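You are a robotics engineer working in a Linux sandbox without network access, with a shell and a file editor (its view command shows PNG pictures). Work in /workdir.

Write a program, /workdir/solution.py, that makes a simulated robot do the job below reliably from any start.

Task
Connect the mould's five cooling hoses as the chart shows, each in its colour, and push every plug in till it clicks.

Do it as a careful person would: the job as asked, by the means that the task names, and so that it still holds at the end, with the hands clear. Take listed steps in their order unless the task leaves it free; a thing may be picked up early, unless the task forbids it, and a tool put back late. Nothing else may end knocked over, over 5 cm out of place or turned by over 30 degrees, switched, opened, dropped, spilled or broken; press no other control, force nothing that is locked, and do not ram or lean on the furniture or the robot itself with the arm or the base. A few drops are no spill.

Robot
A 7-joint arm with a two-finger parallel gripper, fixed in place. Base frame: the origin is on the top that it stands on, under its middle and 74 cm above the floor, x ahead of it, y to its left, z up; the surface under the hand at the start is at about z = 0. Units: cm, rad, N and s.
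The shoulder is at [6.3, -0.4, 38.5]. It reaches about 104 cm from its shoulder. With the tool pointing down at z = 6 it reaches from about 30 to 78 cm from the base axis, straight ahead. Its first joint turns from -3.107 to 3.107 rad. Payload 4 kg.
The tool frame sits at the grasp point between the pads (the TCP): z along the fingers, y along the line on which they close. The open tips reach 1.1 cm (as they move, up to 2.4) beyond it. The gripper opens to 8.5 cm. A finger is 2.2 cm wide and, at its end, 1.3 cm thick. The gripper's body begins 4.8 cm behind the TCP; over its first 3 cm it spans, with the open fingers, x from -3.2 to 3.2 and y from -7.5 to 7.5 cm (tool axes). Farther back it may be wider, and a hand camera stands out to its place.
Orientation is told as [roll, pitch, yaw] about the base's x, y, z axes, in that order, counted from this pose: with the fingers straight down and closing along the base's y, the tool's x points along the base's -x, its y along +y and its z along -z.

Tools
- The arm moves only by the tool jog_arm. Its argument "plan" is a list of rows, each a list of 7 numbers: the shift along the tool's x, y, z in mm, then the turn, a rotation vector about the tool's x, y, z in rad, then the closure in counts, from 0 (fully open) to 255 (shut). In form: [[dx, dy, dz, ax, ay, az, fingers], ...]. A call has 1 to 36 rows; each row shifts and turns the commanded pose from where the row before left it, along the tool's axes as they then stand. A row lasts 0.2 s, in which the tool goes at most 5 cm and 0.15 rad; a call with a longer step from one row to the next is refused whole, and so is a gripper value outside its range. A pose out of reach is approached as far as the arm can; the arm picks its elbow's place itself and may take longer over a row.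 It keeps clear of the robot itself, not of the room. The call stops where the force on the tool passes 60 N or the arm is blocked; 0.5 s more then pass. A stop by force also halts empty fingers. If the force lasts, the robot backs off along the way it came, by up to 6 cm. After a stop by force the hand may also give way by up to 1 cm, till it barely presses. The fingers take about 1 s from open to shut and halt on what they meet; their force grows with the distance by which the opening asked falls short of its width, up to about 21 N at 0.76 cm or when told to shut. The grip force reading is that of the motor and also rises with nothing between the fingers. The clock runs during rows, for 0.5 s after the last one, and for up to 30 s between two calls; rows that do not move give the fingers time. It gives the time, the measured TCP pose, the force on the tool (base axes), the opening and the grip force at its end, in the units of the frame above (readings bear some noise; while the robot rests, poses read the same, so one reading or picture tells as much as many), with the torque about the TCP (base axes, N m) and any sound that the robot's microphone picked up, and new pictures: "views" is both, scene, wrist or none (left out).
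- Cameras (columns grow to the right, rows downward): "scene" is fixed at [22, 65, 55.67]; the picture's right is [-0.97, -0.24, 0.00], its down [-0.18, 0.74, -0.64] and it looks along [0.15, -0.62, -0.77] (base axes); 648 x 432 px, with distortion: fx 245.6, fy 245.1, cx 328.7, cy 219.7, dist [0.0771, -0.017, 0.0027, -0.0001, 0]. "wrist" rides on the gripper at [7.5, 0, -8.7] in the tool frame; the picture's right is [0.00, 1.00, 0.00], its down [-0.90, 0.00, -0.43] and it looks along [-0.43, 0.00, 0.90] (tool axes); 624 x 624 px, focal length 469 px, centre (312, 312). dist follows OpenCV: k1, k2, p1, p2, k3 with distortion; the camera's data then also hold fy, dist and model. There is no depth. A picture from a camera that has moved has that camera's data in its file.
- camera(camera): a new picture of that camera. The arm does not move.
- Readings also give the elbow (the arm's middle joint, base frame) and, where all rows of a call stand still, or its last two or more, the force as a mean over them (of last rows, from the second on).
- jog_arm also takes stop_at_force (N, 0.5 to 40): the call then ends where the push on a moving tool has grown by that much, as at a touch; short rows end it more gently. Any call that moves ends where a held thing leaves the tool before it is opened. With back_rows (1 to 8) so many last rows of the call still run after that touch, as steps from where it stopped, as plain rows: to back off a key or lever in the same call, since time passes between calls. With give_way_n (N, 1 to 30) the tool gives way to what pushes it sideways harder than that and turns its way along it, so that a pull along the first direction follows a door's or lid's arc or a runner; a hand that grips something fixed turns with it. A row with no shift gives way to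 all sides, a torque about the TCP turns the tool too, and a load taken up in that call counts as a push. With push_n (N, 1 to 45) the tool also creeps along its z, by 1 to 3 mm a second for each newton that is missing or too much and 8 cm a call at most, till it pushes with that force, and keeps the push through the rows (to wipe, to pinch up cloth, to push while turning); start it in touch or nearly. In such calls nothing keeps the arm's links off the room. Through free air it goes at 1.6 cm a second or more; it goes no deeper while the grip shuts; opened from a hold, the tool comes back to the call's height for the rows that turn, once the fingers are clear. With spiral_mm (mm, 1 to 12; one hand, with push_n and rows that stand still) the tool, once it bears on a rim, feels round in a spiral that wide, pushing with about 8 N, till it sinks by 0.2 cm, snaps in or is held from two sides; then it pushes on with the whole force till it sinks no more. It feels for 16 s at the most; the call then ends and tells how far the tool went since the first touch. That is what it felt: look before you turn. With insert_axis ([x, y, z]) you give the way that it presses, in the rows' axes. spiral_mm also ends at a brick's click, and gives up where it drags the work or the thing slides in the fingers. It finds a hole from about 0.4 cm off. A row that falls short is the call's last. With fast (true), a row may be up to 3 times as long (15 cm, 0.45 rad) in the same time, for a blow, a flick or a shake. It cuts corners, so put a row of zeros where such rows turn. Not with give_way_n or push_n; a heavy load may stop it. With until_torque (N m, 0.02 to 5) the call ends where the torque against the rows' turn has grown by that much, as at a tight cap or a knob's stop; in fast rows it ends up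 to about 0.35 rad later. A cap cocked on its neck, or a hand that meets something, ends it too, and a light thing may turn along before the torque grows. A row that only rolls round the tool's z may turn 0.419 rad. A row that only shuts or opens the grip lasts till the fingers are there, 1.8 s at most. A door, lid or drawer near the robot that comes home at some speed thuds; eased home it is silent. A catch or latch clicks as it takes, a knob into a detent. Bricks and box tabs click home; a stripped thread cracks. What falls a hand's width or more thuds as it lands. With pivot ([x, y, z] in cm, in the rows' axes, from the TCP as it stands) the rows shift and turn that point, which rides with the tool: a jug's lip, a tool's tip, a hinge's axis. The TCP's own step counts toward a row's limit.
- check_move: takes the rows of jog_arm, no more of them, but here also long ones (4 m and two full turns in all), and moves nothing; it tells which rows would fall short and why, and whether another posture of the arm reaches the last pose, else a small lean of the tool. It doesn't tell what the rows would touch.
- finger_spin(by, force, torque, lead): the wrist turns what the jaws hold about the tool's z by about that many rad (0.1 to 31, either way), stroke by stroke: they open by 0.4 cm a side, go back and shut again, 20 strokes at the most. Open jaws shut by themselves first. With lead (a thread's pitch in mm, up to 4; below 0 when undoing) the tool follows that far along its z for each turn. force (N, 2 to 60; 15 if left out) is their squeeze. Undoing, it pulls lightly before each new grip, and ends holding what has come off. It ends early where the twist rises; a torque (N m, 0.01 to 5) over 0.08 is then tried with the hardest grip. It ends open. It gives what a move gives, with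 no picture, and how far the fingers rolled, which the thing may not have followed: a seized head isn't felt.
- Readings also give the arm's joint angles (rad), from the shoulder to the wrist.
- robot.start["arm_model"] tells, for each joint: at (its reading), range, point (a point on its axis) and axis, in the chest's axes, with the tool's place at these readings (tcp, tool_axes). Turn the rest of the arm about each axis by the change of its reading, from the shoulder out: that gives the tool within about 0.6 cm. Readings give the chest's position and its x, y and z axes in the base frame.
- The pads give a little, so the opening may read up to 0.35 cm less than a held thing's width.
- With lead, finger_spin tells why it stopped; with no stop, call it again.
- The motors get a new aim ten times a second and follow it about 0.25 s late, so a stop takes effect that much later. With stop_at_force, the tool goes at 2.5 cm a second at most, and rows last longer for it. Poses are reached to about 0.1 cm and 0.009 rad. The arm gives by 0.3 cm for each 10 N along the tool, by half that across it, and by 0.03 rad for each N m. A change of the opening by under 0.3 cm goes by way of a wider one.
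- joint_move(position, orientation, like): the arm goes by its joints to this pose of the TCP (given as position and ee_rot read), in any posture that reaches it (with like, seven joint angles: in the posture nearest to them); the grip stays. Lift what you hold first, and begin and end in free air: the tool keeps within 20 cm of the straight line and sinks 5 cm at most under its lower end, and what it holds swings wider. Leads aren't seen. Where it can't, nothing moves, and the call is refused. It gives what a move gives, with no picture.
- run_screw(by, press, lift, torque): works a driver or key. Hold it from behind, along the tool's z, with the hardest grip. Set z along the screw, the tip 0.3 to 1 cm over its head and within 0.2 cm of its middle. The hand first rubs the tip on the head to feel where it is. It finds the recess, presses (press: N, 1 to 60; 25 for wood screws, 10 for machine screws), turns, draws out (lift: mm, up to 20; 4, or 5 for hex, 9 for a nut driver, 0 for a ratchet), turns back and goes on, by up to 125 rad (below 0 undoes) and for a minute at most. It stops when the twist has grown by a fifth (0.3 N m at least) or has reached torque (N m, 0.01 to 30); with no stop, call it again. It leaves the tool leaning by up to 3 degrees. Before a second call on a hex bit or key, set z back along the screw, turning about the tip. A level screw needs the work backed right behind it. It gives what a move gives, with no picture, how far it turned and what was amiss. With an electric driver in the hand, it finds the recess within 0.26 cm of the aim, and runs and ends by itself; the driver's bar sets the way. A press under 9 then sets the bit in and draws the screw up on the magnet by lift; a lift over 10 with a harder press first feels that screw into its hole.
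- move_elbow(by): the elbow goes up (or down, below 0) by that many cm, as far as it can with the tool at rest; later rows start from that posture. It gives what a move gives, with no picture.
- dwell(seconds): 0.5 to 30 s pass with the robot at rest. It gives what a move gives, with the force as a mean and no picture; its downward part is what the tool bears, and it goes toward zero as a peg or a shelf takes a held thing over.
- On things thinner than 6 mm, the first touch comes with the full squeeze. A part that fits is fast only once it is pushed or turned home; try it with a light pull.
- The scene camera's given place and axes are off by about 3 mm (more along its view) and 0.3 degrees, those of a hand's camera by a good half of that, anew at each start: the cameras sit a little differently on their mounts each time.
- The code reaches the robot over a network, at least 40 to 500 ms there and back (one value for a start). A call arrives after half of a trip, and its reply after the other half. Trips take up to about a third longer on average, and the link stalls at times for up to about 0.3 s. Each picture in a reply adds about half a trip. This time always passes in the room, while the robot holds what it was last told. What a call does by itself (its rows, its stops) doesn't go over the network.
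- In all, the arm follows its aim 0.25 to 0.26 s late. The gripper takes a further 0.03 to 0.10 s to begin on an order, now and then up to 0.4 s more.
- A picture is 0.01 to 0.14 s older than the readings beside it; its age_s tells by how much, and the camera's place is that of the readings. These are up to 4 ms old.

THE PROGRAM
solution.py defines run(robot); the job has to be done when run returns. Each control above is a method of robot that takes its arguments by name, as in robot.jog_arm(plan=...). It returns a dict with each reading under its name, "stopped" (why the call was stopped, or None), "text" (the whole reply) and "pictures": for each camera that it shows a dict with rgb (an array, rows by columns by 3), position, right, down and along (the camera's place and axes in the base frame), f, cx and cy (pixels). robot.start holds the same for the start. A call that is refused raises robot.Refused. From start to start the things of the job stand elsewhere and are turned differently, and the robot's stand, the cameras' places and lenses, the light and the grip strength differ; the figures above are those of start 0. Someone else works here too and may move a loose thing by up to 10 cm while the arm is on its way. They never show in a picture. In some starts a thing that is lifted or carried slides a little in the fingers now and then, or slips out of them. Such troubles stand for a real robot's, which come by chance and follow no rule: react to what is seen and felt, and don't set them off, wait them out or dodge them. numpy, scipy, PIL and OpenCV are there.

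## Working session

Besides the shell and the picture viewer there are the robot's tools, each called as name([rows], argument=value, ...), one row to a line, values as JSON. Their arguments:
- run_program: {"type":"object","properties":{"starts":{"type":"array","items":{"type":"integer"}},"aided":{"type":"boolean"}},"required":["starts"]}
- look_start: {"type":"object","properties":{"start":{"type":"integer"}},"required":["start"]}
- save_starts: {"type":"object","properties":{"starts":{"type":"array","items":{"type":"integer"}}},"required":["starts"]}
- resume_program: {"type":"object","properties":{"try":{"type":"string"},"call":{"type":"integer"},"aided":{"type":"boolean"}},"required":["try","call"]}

Start 0 reads:
time: 0.0
position: [33.96, 25.22, 28.78]
ee_rot: [0.0, 0.0, 0.0]
wrist_force: [-0.7, 0.0, 0.0]
ft_torque: [0.0, 0.04, 0.01]
opening: 8.54
grip_force: 0.1
joint angles: [0.581, 0.312, -0.19, 1.908, 0.073, 0.927, 2.335]
elbow: [17.03, 6.49, 78.73]
chest position: [-0.02, 0.01, 38.45]
chest axes: [[1.0, 0.0, 0.0], [0.0, 1.0, 0.0], [0.0, 0.0, 1.0]]
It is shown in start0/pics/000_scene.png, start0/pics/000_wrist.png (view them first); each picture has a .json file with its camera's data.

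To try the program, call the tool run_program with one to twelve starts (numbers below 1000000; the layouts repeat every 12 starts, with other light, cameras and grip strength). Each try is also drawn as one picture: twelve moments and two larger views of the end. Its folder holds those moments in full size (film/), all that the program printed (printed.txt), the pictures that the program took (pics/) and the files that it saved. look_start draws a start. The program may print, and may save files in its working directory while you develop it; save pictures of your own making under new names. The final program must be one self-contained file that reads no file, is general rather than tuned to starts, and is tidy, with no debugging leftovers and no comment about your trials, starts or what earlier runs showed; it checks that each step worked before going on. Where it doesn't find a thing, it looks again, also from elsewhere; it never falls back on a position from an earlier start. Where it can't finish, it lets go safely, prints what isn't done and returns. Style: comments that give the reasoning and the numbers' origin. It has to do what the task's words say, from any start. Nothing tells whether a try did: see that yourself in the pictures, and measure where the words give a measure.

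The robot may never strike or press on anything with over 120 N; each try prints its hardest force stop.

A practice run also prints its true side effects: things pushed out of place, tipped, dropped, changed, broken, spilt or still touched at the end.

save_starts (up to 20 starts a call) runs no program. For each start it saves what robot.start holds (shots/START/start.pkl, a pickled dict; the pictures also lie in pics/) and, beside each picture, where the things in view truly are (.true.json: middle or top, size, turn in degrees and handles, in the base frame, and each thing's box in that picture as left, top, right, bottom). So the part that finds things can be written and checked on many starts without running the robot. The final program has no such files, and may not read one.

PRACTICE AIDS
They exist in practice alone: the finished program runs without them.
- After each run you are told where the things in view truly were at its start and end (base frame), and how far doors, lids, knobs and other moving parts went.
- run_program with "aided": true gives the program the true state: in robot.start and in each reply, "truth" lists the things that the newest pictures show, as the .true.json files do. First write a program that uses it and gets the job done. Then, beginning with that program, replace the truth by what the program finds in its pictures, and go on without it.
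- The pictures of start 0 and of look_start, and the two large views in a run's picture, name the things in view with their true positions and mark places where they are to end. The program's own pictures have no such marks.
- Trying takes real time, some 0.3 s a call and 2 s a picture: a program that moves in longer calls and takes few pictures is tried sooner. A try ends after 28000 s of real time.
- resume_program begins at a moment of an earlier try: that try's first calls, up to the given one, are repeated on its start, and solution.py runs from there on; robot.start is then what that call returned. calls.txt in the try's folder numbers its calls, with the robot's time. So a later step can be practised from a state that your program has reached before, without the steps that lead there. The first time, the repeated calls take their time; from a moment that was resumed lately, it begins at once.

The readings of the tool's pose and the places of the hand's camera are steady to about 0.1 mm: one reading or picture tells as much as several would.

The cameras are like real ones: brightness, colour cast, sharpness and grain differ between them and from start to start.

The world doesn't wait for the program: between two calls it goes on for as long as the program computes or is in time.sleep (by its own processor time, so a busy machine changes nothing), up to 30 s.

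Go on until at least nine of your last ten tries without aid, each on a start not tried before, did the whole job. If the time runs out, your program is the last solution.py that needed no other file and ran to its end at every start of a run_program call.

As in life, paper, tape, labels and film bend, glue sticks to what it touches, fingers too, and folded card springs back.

```bash
cd /workdir; ls -laR . | head -50; cat start0/pics/*.json; nproc; free -g
```

```text
.:
total 16
drwxr-xr-x  4 agent agent 4096 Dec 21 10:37 .
drwxr-xr-x 22 root  root  4096 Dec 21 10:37 ..
drwxr-xr-x  2 agent agent 4096 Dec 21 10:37 pics
drwxr-xr-x  3 agent agent 4096 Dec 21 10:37 start0

./pics:
total 8
drwxr-xr-x 2 agent agent 4096 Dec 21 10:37 .
drwxr-xr-x 4 agent agent 4096 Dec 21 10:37 ..

./start0:
total 12
drwxr-xr-x 3 agent agent 4096 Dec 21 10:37 .
drwxr-xr-x 4 agent agent 4096 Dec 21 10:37 ..
drwxr-xr-x 2 agent agent 4096 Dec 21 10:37 pics

./start0/pics:
total 860
drwxr-xr-x 2 agent agent   4096 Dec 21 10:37 .
drwxr-xr-x 3 agent agent   4096 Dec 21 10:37 ..
-rw-r--r-- 1 agent agent    269 Jan  1  1970 000_scene.json
-rw-r--r-- 1 agent agent 387514 Jan  1  1970 000_scene.png
-rw-r--r-- 1 agent agent    193 Jan  1  1970 000_wrist.json
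-rw-r--r-- 1 agent agent 471667 Jan  1  1970 000_wrist.png
{"position": [22.0, 65.0, 55.67], "right": [-0.971, -0.239, 0.0], "down": [-0.183, 0.7435, -0.6432], "along": [0.1537, -0.6245, -0.7657], "f": 245.6, "cx": 328.7, "cy": 219.7, "fy": 245.1, "dist": [0.0771, -0.017, 0.0027, -0.0001, 0], "model": "radial", "age_s": 0.087}{"position": [26.5, 25.18, 37.48], "right": [0.0005, 1.0, -0.0004], "down": [0.9022, -0.0003, 0.4314], "along": [0.4314, -0.0006, -0.9022], "f": 469.0, "cx": 312.0, "cy": 312.0, "age_s": 0.043}2
               total        used        free      shared  buff/cache   available
Mem:               3           0           3           0           0           3
Swap:              0           0           0
```

View /workdir/start0/pics/000_scene.png

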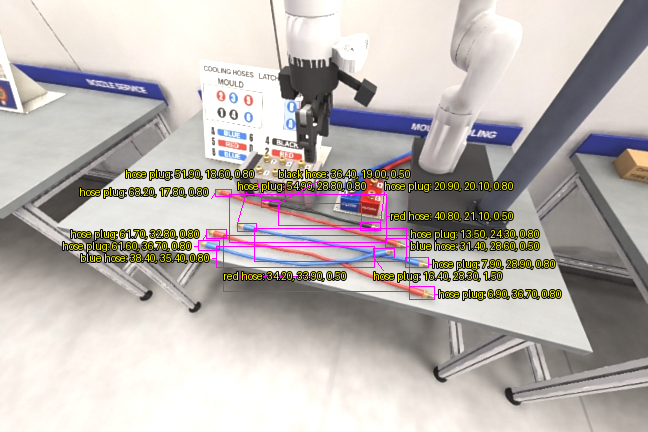

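View /workdir/start0/pics/000_wrist.png

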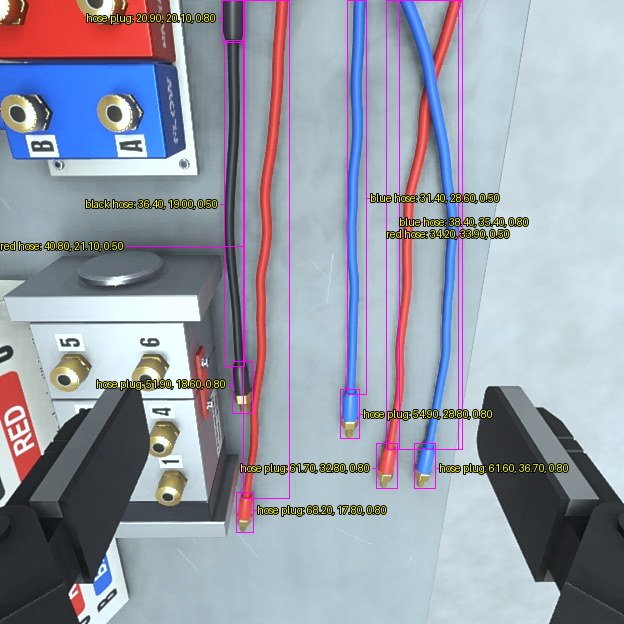

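save_starts(starts=[0,1,2,3,4,5,6,7,8,9,10,11])

```text
shots/0: start.pkl, pics/000_scene.true.json, pics/000_wrist.true.json
shots/1: start.pkl, pics/000_scene.true.json, pics/000_wrist.true.json
shots/2: start.pkl, pics/000_scene.true.json, pics/000_wrist.true.json
shots/3: start.pkl, pics/000_scene.true.json, pics/000_wrist.true.json
shots/4: start.pkl, pics/000_scene.true.json, pics/000_wrist.true.json
shots/5: start.pkl, pics/000_scene.true.json, pics/000_wrist.true.json
shots/6: start.pkl, pics/000_scene.true.json, pics/000_wrist.true.json
shots/7: start.pkl, pics/000_scene.true.json, pics/000_wrist.true.json
shots/8: start.pkl, pics/000_scene.true.json, pics/000_wrist.true.json
shots/9: start.pkl, pics/000_scene.true.json, pics/000_wrist.true.json
shots/10: start.pkl, pics/000_scene.true.json, pics/000_wrist.true.json
shots/11: start.pkl, pics/000_scene.true.json, pics/000_wrist.true.json
```

look_start(start=1)

```text
time: 0.0
position: [-9.19, 49.41, 30.23]
ee_rot: [0.0, 0.0, 0.0]
wrist_force: [0.7, -0.7, -0.2]
ft_torque: [-0.01, -0.01, 0.0]
opening: 8.52
grip_force: 0.1
joint angles: [1.737, 0.59, -0.218, 1.403, 0.131, 1.164, 1.171]
elbow: [2.8, 23.07, 73.71]
chest position: [0.0, 0.01, 38.48]
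chest axes: [[1.0, -0.0002, 0.0], [0.0002, 1.0, 0.0], [0.0, 0.0, 1.0]]
pictures: runs/002_start1/pics/000_scene.png, runs/002_start1/pics/000_wrist.png
```

```bash
cd /workdir; ls -R shots/0 runs; cat shots/0/pics/000_scene.true.json; echo; cat shots/0/pics/000_wrist.true.json; python3 -c "
import pickle
s=pickle.load(open('shots/0/start.pkl','rb'))
for k,v in s.items():
    if k=='pictures':
        for c,p in v.items(): print(c,{a:(b.shape if a=='rgb' else b) for a,b in p.items()})
    else: print(k,v)
"; python3 -V; pip list 2>/dev/null
```

```text
runs:
002_start1

runs/002_start1:
pics

runs/002_start1/pics:
000_scene.json
000_scene.png
000_wrist.json
000_wrist.png

shots/0:
pics
start.pkl

shots/0/pics:
000_scene.json
000_scene.png
000_scene.true.json
000_wrist.json
000_wrist.png
000_wrist.true.json
{"time_s": 0.0, "things": [{"name": "blue hose", "centre": [38.4, 35.4, 0.8], "corners": [[59.1, 36.8, 0.8], [18.5, 29.6, 1.6], [18.5, 29.6, 1.6], [59.1, 36.8, 0.8]], "top_z": 1.6, "box": [216, 246, 374, 267]}, {"name": "hose plug", "centre": [61.6, 36.7, 0.8], "size": [1.5, 1.8, 5.4], "yaw": 137.0, "tilt": 90, "foot_top_z": [0.0, 1.5], "box": [198, 240, 219, 250]}, {"name": "hose plug", "centre": [16.4, 28.3, 1.5], "size": [1.5, 1.8, 5.4], "yaw": -86.0, "tilt": 87, "foot_top_z": [0.5, 2.5], "box": [373, 248, 394, 257]}, {"name": "red hose", "centre": [34.2, 33.9, 0.5], "corners": [[9.4, 36.5, 0.8], [9.4, 36.5, 0.8], [59.2, 33.0, 0.8], [59.2, 33.0, 0.8]], "top_z": 0.8, "box": [223, 235, 409, 291]}, {"name": "hose plug", "centre": [61.7, 32.8, 0.8], "size": [1.5, 1.8, 5.4], "yaw": 160.0, "tilt": 90, "foot_top_z": [0.0, 1.5], "box": [206, 229, 226, 238]}, {"name": "hose plug", "centre": [6.9, 36.7, 0.8], "size": [1.5, 1.8, 5.4], "yaw": 174.0, "tilt": 90, "foot_top_z": [0.0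, 1.5], "box": [409, 286, 434, 299]}, {"name": "blue hose", "centre": [31.4, 28.6, 0.5], "corners": [[52.4, 28.8, 0.8], [10.4, 28.8, 0.8], [10.4, 28.8, 0.8], [52.4, 28.8, 0.8]], "top_z": 0.8, "box": [254, 228, 406, 261]}, {"name": "hose plug", "centre": [54.9, 28.8, 0.8], "size": [1.5, 1.8, 5.4], "yaw": 7.0, "tilt": 90, "foot_top_z": [0.0, 1.5], "box": [237, 223, 256, 231]}, {"name": "hose plug", "centre": [7.9, 28.9, 0.8], "size": [1.5, 1.8, 5.4], "yaw": -7.0, "tilt": 90, "foot_top_z": [0.0, 1.5], "box": [405, 257, 428, 267]}, {"name": "black hose", "centre": [36.4, 19.0, 0.5], "corners": [[23.4, 19.9, 0.8], [23.4, 19.9, 0.8], [49.4, 18.6, 0.8], [49.4, 18.6, 0.8]], "top_z": 0.8, "box": [278, 203, 361, 225]}, {"name": "hose plug", "centre": [51.9, 18.6, 0.8], "size": [1.5, 1.8, 5.4], "yaw": 5.0, "tilt": 90, "foot_top_z": [0.0, 1.5], "box": [261, 200, 279, 207]}, {"name": "hose plug", "centre": [20.9, 20.1, 0.8], "size": [1.5, 1.8, 5.4], "yaw": -5.0, "tilt": 90, "foot_top_z": [0.0, 1.5], "box": [360, 222, 380, 230]}, {"name": "red hose", "centre": [40.8, 21.1, 0.5], "corners": [[16.0, 23.9, 0.8], [16.0, 23.9, 0.8], [65.7, 18.2, 0.8], [65.7, 18.2, 0.8]], "top_z": 0.8, "box": [229, 194, 386, 242]}, {"name": "hose plug", "centre": [68.2, 17.8, 0.8], "size": [1.5, 1.8, 5.4], "yaw": 143.0, "tilt": 90, "foot_top_z": [0.0, 1.5], "box": [215, 189, 231, 196]}, {"name": "hose plug", "centre": [13.5, 24.3, 0.8], "size": [1.5, 1.8, 5.4], "yaw": 180.0, "tilt": 90, "foot_top_z": [0.0, 1.5], "box": [385, 238, 406, 247]}]}
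{"time_s": 0.0, "things": [{"name": "blue hose", "centre": [38.4, 35.4, 0.8], "corners": [[59.1, 36.8, 0.8], [18.5, 29.6, 1.6], [18.5, 29.6, 1.6], [59.1, 36.8, 0.8]], "top_z": 1.6, "box": [399, 0, 458, 449]}, {"name": "hose plug", "centre": [61.6, 36.7, 0.8], "size": [1.5, 1.8, 5.4], "yaw": 137.0, "tilt": 90, "foot_top_z": [0.0, 1.5], "box": [414, 443, 435, 488]}, {"name": "hose plug", "centre": [16.4, 28.3, 1.5], "size": [1.5, 1.8, 5.4], "yaw": -86.0, "tilt": 87, "foot_top_z": [0.5, 2.5]}, {"name": "red hose", "centre": [34.2, 33.9, 0.5], "corners": [[9.4, 36.5, 0.8], [9.4, 36.5, 0.8], [59.2, 33.0, 0.8], [59.2, 33.0, 0.8]], "top_z": 0.8, "box": [386, 0, 462, 449]}, {"name": "hose plug", "centre": [61.7, 32.8, 0.8], "size": [1.5, 1.8, 5.4], "yaw": 160.0, "tilt": 90, "foot_top_z": [0.0, 1.5], "box": [376, 443, 397, 488]}, {"name": "hose plug", "centre": [6.9, 36.7, 0.8], "size": [1.5, 1.8, 5.4], "yaw": 174.0, "tilt": 90, "foot_top_z": [0.0, 1.5]}, {"name": "blue hose", "centre": [31.4, 28.6, 0.5], "corners": [[52.4, 28.8, 0.8], [10.4, 28.8, 0.8], [10.4, 28.8, 0.8], [52.4, 28.8, 0.8]], "top_z": 0.8, "box": [347, 0, 366, 394]}, {"name": "hose plug", "centre": [54.9, 28.8, 0.8], "size": [1.5, 1.8, 5.4], "yaw": 7.0, "tilt": 90, "foot_top_z": [0.0, 1.5], "box": [340, 389, 359, 438]}, {"name": "hose plug", "centre": [7.9, 28.9, 0.8], "size": [1.5, 1.8, 5.4], "yaw": -7.0, "tilt": 90, "foot_top_z": [0.0, 1.5]}, {"name": "black hose", "centre": [36.4, 19.0, 0.5], "corners": [[23.4, 19.9, 0.8], [23.4, 19.9, 0.8], [49.4, 18.6, 0.8], [49.4, 18.6, 0.8]], "top_z": 0.8, "box": [224, 40, 244, 366]}, {"name": "hose plug", "centre": [51.9, 18.6, 0.8], "size": [1.5, 1.8, 5.4], "yaw": 5.0, "tilt": 90, "foot_top_z": [0.0, 1.5], "box": [232, 361, 252, 413]}, {"name": "hose plug", "centre": [20.9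, 20.1, 0.8], "size": [1.5, 1.8, 5.4], "yaw": -5.0, "tilt": 90, "foot_top_z": [0.0, 1.5], "box": [222, 0, 244, 42]}, {"name": "red hose", "centre": [40.8, 21.1, 0.5], "corners": [[16.0, 23.9, 0.8], [16.0, 23.9, 0.8], [65.7, 18.2, 0.8], [65.7, 18.2, 0.8]], "top_z": 0.8, "box": [243, 0, 289, 498]}, {"name": "hose plug", "centre": [68.2, 17.8, 0.8], "size": [1.5, 1.8, 5.4], "yaw": 143.0, "tilt": 90, "foot_top_z": [0.0, 1.5], "box": [236, 492, 253, 532]}, {"name": "hose plug", "centre": [13.5, 24.3, 0.8], "size": [1.5, 1.8, 5.4], "yaw": 180.0, "tilt": 90, "foot_top_z": [0.0, 1.5]}]}stopped None
text time: 0.0
position: [33.96, 25.22, 28.78]
ee_rot: [0.0, 0.0, 0.0]
wrist_force: [-0.7, 0.0, 0.0]
ft_torque: [0.0, 0.04, 0.01]
opening: 8.54
grip_force: 0.1
joint angles: [0.581, 0.312, -0.19, 1.908, 0.073, 0.927, 2.335]
elbow: [17.03, 6.49, 78.73]
chest position: [-0.02, 0.01, 38.45]
chest axes: [[1.0, 0.0, 0.0], [0.0, 1.0, 0.0], [0.0, 0.0, 1.0]]
time 0.0
position [33.96, 25.22, 28.78]
ee_rot [0.0, 0.0, 0.0]
wrist_force [-0.7, 0.0, 0.0]
ft_torque [0.0, 0.04, 0.01]
opening 8.54
grip_force 0.1
joint angles [0.581, 0.312, -0.19, 1.908, 0.073, 0.927, 2.335]
elbow [17.03, 6.49, 78.73]
chest position [-0.02, 0.01, 38.45]
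chest axes [[1.0, 0.0, 0.0], [0.0, 1.0, 0.0], [0.0, 0.0, 1.0]]
scene {'position': array([22.  , 65.  , 55.67]), 'right': array([-0.971, -0.239,  0.   ]), 'down': array([-0.183 ,  0.7435, -0.6432]), 'along': array([ 0.1537, -0.6245, -0.7657]), 'f': 245.6, 'cx': 328.7, 'cy': 219.7, 'fy': 245.1, 'dist': array([ 0.0771, -0.017 ,  0.0027, -0.0001,  0.    ]), 'model': 'radial', 'age_s': 0.087, 'rgb': (432, 648, 3)}
wrist {'position': array([26.5 , 25.18, 37.48]), 'right': array([ 5.e-04,  1.e+00, -4.e-04]), 'down': array([ 9.022e-01, -3.000e-04,  4.314e-01]), 'along': array([ 4.314e-01, -6.000e-04, -9.022e-01]), 'f': 469.0, 'cx': 312.0, 'cy': 312.0, 'age_s': 0.043, 'rgb': (624, 624, 3)}
arm_model {'at': [0.58189, 0.31224, -0.18972, 1.90834, 0.07243, 0.92747, 2.33543], 'range': [[-3.05433, 3.05433], [-2.19911, 2.19911], [-3.05433, 3.05433], [0.03491, 2.53073], [-3.05433, 3.05433], [-2.04204, 2.04204], [-3.05433, 3.05433]], 'point': [[6.0, 0.0, -12.83], [6.3, -0.45, 0.0], [12.05, 2.57, 20.02], [17.01, 6.58, 40.08], [28.11, 19.08, 27.61], [33.96, 25.21, 21.26], [33.95, 25.22, 4.51]], 'axis': [[0.0, 0.0, 1.0], [-0.5496, 0.8354, 0.0], [-0.2567, -0.1689, -0.9516], [-0.6897, 0.7218, 0.0579], [-0.5539, -0.5774, 0.5999], [-0.7217, 0.6923, 0.0], [0.0, 0.0001, 1.0]], 'slides': [False, False, False, False, False, False, False], 'tcp': [33.95, 25.22, -9.69], 'tool_axes': [[-1.0, 0.0, 0.0], [0.0, 1.0, 0.0], [0.0, -0.0001, -1.0]]}
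Python 3.13.15
```

```bash
cd /workdir; mkdir -p v; python3 -c "
import pickle,numpy as np,cv2
S=[pickle.load(open(f'shots/{i}/start.pkl','rb')) for i in range(12)]
for i,s in enumerate(S): print(i,s['position'],s['ee_rot'],s['pictures']['scene']['position'],s['pictures']['scene']['along'],s['pictures']['scene']['f'],s['pictures']['scene']['rgb'].shape,s['pictures']['wrist']['f'],s['pictures']['wrist']['rgb'].shape, s['pictures']['wrist'].get('dist'))
for h in range(2):
  im=np.vstack([np.hstack([cv2.resize(S[h*6+r*3+c]['pictures']['scene']['rgb'],(648,432)) for c in range(3)]) for r in range(2)])
  cv2.imwrite(f'v/scenes{h}.png',im[...,::-1])
  im=np.vstack([np.hstack([cv2.resize(S[h*6+r*3+c]['pictures']['wrist']['rgb'],(624,624)) for c in range(3)]) for r in range(2)])
  cv2.imwrite(f'v/wrists{h}.png',im[...,::-1])
"
```

```text
0 [33.96, 25.22, 28.78] [0.0, 0.0, 0.0] [22.   65.   55.67] [ 0.1537 -0.6245 -0.7657] 245.6 (432, 648, 3) 469.0 (624, 624, 3) None
1 [-9.19, 49.41, 30.23] [0.0, 0.0, 0.0] [40.   50.   71.67] [-0.4128  0.3181 -0.8535] 260.0 (432, 648, 3) 469.0 (624, 624, 3) None
2 [38.55, 17.04, 29.3] [0.002, -0.002, 0.0] [ 5.   50.   71.67] [ 0.5868 -0.0907 -0.8046] 320.6 (432, 648, 3) 469.0 (624, 624, 3) None
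3 [14.93, 39.16, 37.37] [0.0, 0.0, 0.0] [40.   65.   71.67] [-0.2421 -0.3271 -0.9135] 245.6 (432, 648, 3) 469.0 (624, 624, 3) None
4 [43.95, 31.95, 32.76] [0.0, 0.0, 0.0] [22.   65.   71.67] [ 0.2034 -0.008  -0.9791] 267.5 (432, 648, 3) 469.0 (624, 624, 3) None
5 [42.22, 31.63, 32.07] [0.0, 0.0, 0.0] [22.   65.   71.67] [-0.051  -0.3884 -0.9201] 272.5 (432, 648, 3) 469.0 (624, 624, 3) None
6 [34.35, 29.43, 33.86] [0.0, 0.0, 0.0] [40.   50.   71.67] [-0.4317 -0.1824 -0.8834] 240.3 (432, 648, 3) 469.0 (624, 624, 3) None
7 [23.09, 37.36, 31.61] [0.0, 0.0, 0.0] [ 5.   65.   71.67] [-0.1134 -0.3225 -0.9397] 209.0 (432, 648, 3) 469.0 (624, 624, 3) None
8 [43.83, 13.95, 34.62] [0.0, -0.002, 0.0] [ 5.   50.   71.67] [ 0.5695 -0.4241 -0.7041] 299.1 (432, 648, 3) 469.0 (624, 624, 3) None
9 [35.27, -38.08, 35.2] [0.0, 0.0, 0.0] [22.   65.   55.67] [ 0.2619 -0.9089 -0.3245] 297.0 (432, 648, 3) 469.0 (624, 624, 3) None
10 [55.98, -4.25, 31.74] [0.0, 0.0, 0.0] [40.   50.   55.67] [ 0.0982 -0.7731 -0.6266] 320.5 (432, 648, 3) 469.0 (624, 624, 3) None
11 [54.15, -4.44, 34.15] [0.0, 0.0, 0.0] [  5.   -50.    71.67] [ 0.6682  0.2885 -0.6858] 292.5 (432, 648, 3) 469.0 (624, 624, 3) None
```

View /workdir/v/scenes0.png

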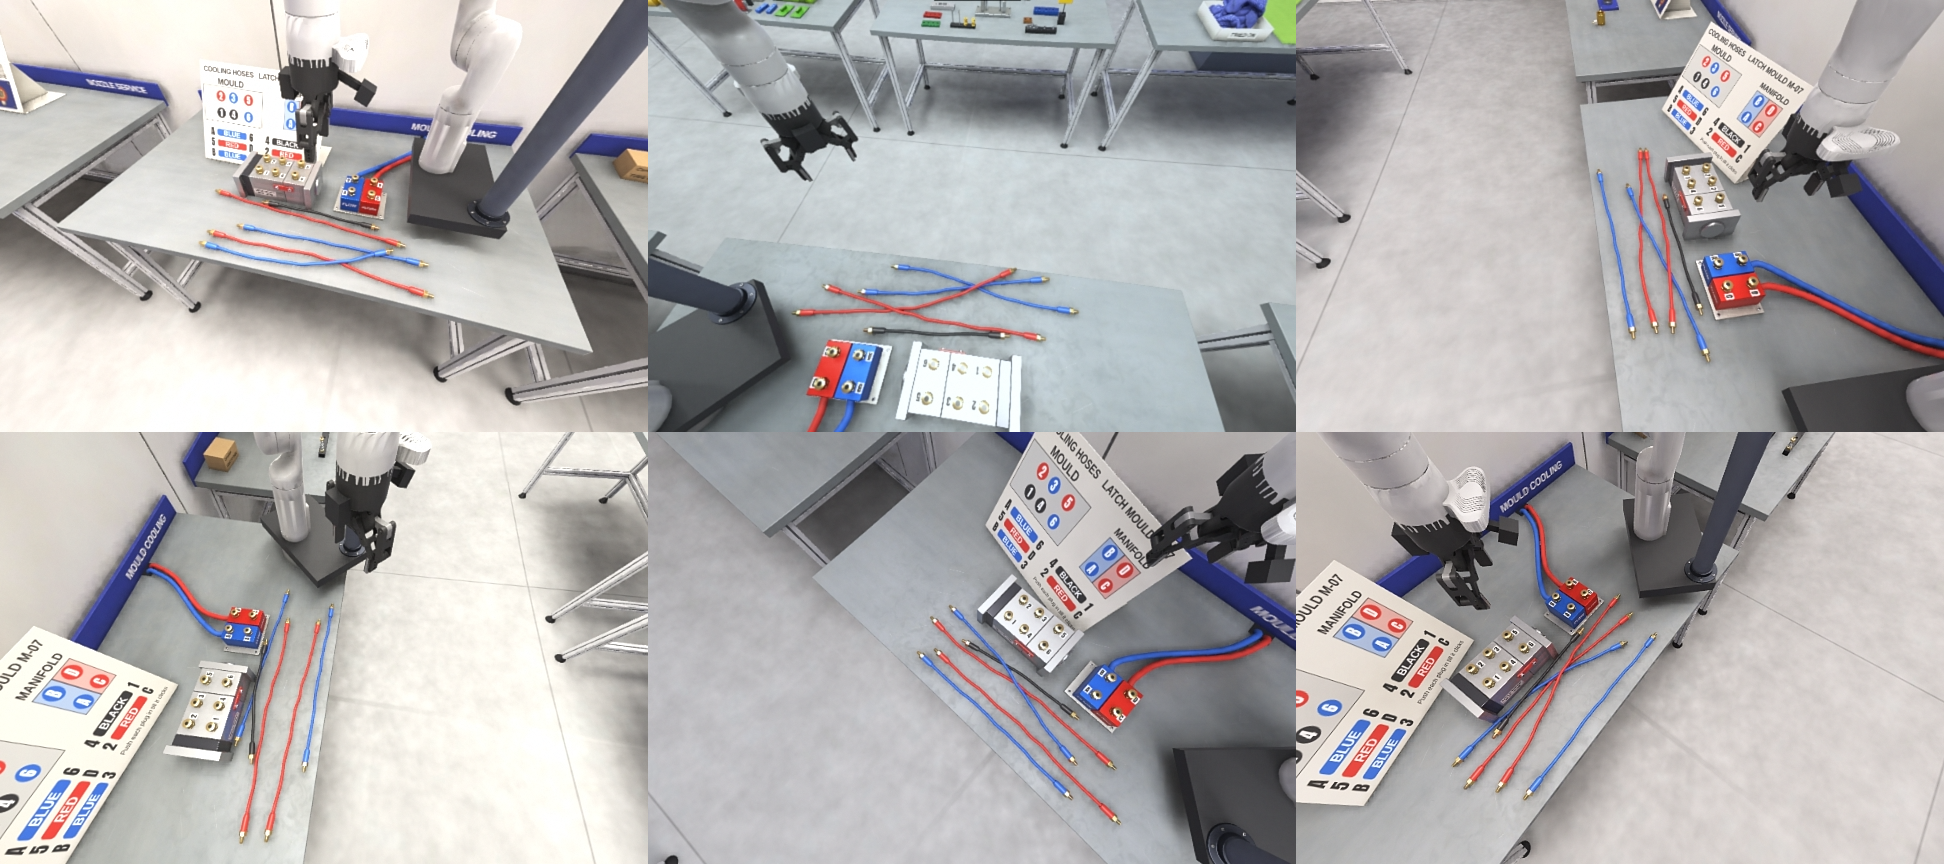

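View /workdir/v/scenes1.png

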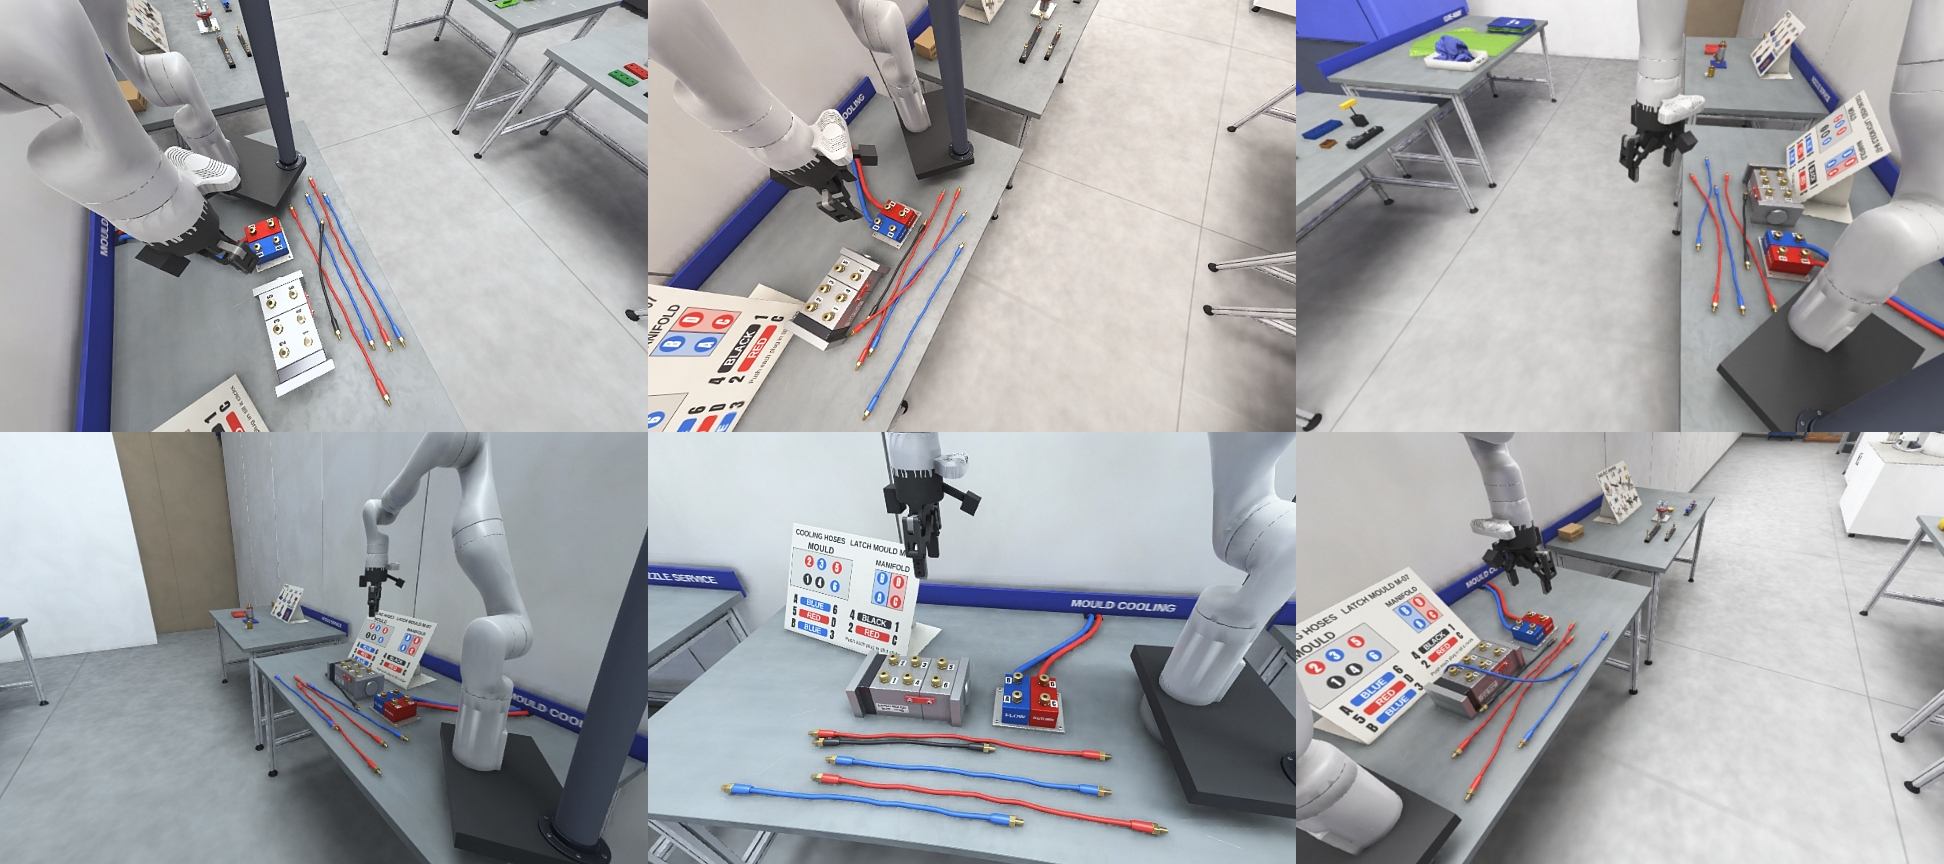

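View /workdir/v/wrists0.png

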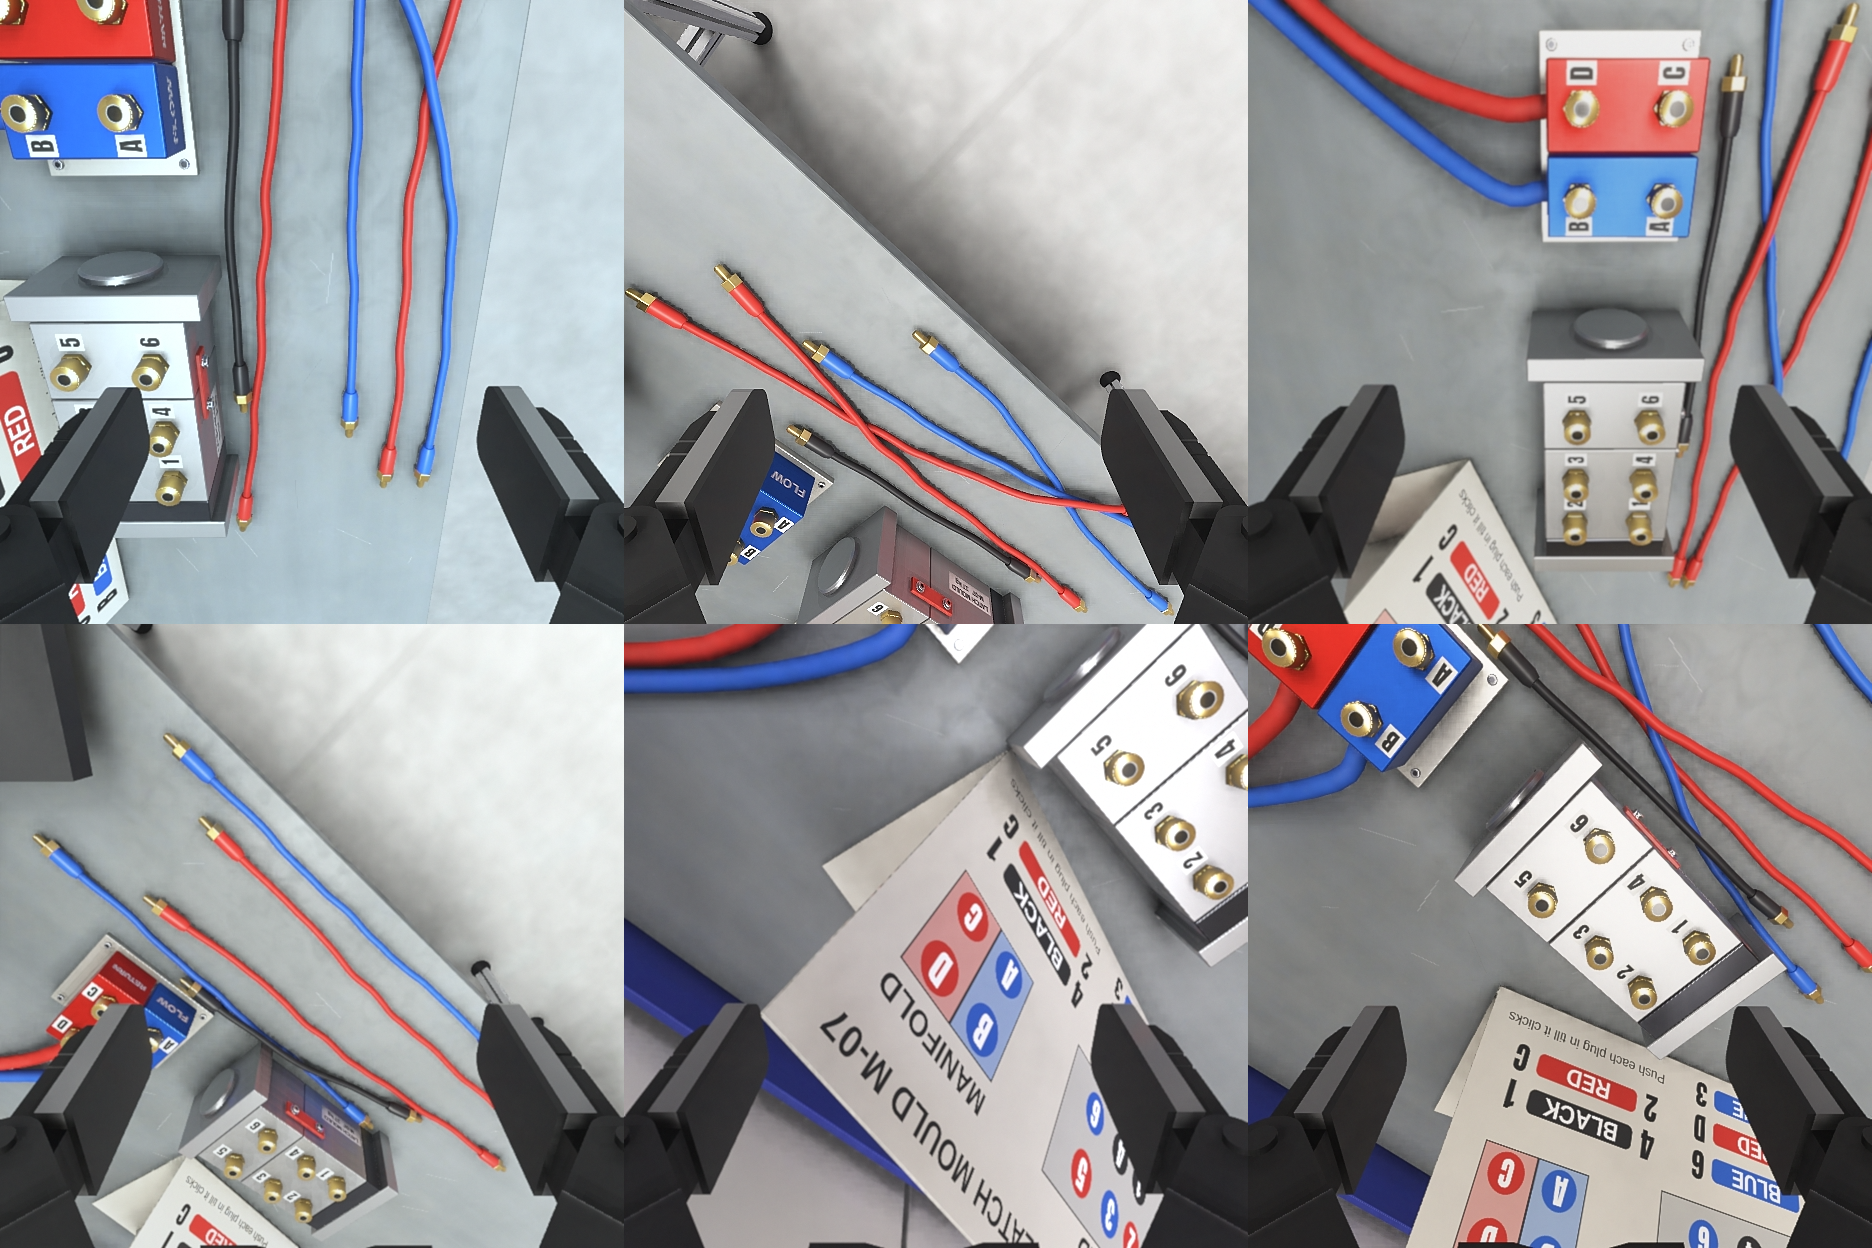

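View /workdir/v/wrists1.png

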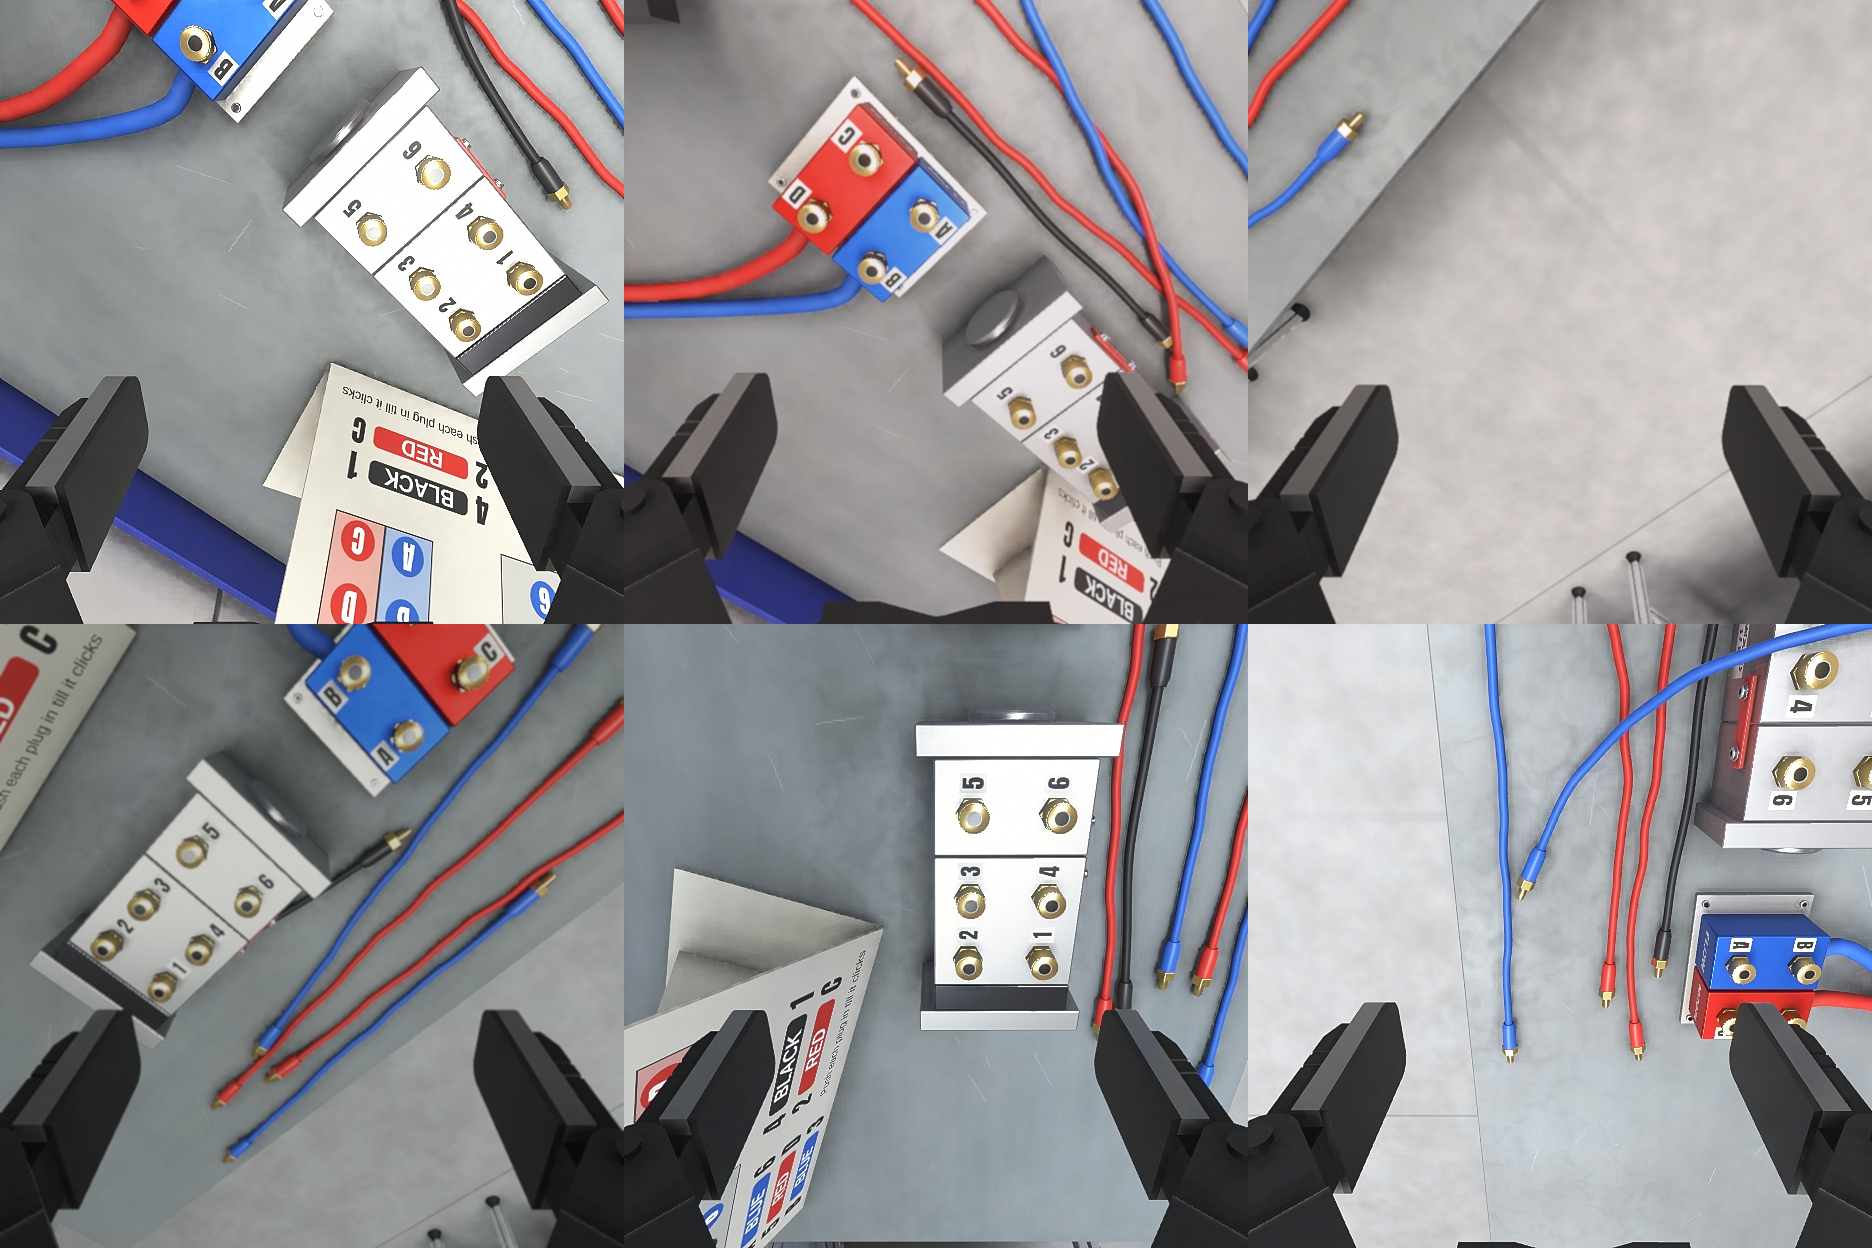

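```bash
cd /workdir; python3 -c "
import json,numpy as np
for i in range(12):
    t=json.load(open(f'shots/{i}/pics/000_scene.true.json'))['things']
    print(i,set(x['name'] for x in t),len(t))
    s=''
    for x in t:
        if x['name']=='hose plug': c=x['centre']; s+=f' {c} r{np.hypot(c[0],c[1]):.0f} t{x[\"tilt\"]}'
        else: s+='\n   '+x['name'][:5]+f' top{x[\"top_z\"]}'
    print(s[1:])
"; python3 -c "import numpy,scipy,cv2,PIL;print(numpy.__version__,scipy.__version__,cv2.__version__,PIL.__version__)"; python3 -c "import matplotlib" ; python3 -c "import mujoco"; python3 -c "import torch"; which gcc g++
```

```text
0 {'blue hose', 'black hose', 'red hose', 'hose plug'} 15
   blue  top1.6 [61.6, 36.7, 0.8] r72 t90 [16.4, 28.3, 1.5] r33 t87
   red h top0.8 [61.7, 32.8, 0.8] r70 t90 [6.9, 36.7, 0.8] r37 t90
   blue  top0.8 [54.9, 28.8, 0.8] r62 t90 [7.9, 28.9, 0.8] r30 t90
   black top0.8 [51.9, 18.6, 0.8] r55 t90 [20.9, 20.1, 0.8] r29 t90
   red h top0.8 [68.2, 17.8, 0.8] r70 t90 [13.5, 24.3, 0.8] r28 t90
1 {'blue hose', 'black hose', 'red hose', 'hose plug'} 15
   blue  top0.8 [42.3, 77.8, 0.8] r89 t90 [5.2, 49.3, 0.8] r50 t90
   red h top2.0 [25.4, 72.5, 1.0] r77 t80 [0.8, 24.4, 0.8] r24 t90
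   blue  top1.2 [32.3, 78.0, 0.8] r84 t90 [6.1, 39.2, 0.8] r40 t90
   black top0.8 [36.1, 60.0, 0.8] r70 t90 [15.9, 36.4, 0.8] r40 t90
   red h top1.2 [41.6, 66.7, 0.8] r79 t90 [-0.9, 32.0, 0.8] r32 t90
2 {'blue hose', 'black hose', 'red hose', 'hose plug'} 15
   blue  top0.8 [76.0, 46.8, 0.8] r89 t90 [29.0, 45.2, 0.8] r54 t90
   red h top0.8 [83.6, 32.7, 0.8] r90 t90 [29.3, 40.2, 0.8] r50 t90
   blue  top1.2 [68.5, 38.9, 0.8] r79 t86 [22.3, 31.1, 0.8] r38 t90
   black top0.8 [62.7, 29.3, 0.8] r69 t90 [31.7, 29.4, 0.8] r43 t90
   red h top1.2 [83.3, 30.8, 0.8] r89 t90 [28.7, 36.1, 0.8] r46 t87
3 {'blue hose', 'black hose', 'red hose', 'hose plug'} 15
   blue  top0.8 [44.6, 61.1, 0.8] r76 t90 [11.3, 27.9, 0.8] r30 t90
   red h top0.8 [59.1, 67.5, 0.8] r90 t90 [18.6, 30.2, 0.8] r35 t90
   blue  top0.8 [55.4, 45.2, 0.8] r71 t90 [20.3, 13.9, 0.8] r25 t90
   black top1.2 [54.8, 51.1, 0.8] r75 t90 [36.4, 26.3, 0.9] r45 t85
   red h top0.8 [63.8, 64.1, 0.8] r90 t90 [26.4, 23.8, 0.8] r36 t90
4 {'blue hose', 'red hose', 'hose chart', 'black hose', 'hose plug'} 16
2.3.5 1.16.1 4.12.0 12.3.0Traceback (most recent call last):
  File "<string>", line 9, in <module>
    else: s+='\n   '+x['name'][:5]+f' top{x["top_z"]}'
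                                          ~^^^^^^^^^
KeyError: 'top_z'
Traceback (most recent call last):
  File "<string>", line 1, in <module>
    import matplotlib
ModuleNotFoundError: No module named 'matplotlib'
Traceback (most recent call last):
  File "<string>", line 1, in <module>
    import torch
ModuleNotFoundError: No module named 'torch'
which: no gcc in (/usr/local/sbin:/usr/local/bin:/usr/sbin:/usr/bin:/sbin:/bin)
which: no g++ in (/usr/local/sbin:/usr/local/bin:/usr/sbin:/usr/bin:/sbin:/bin)
```

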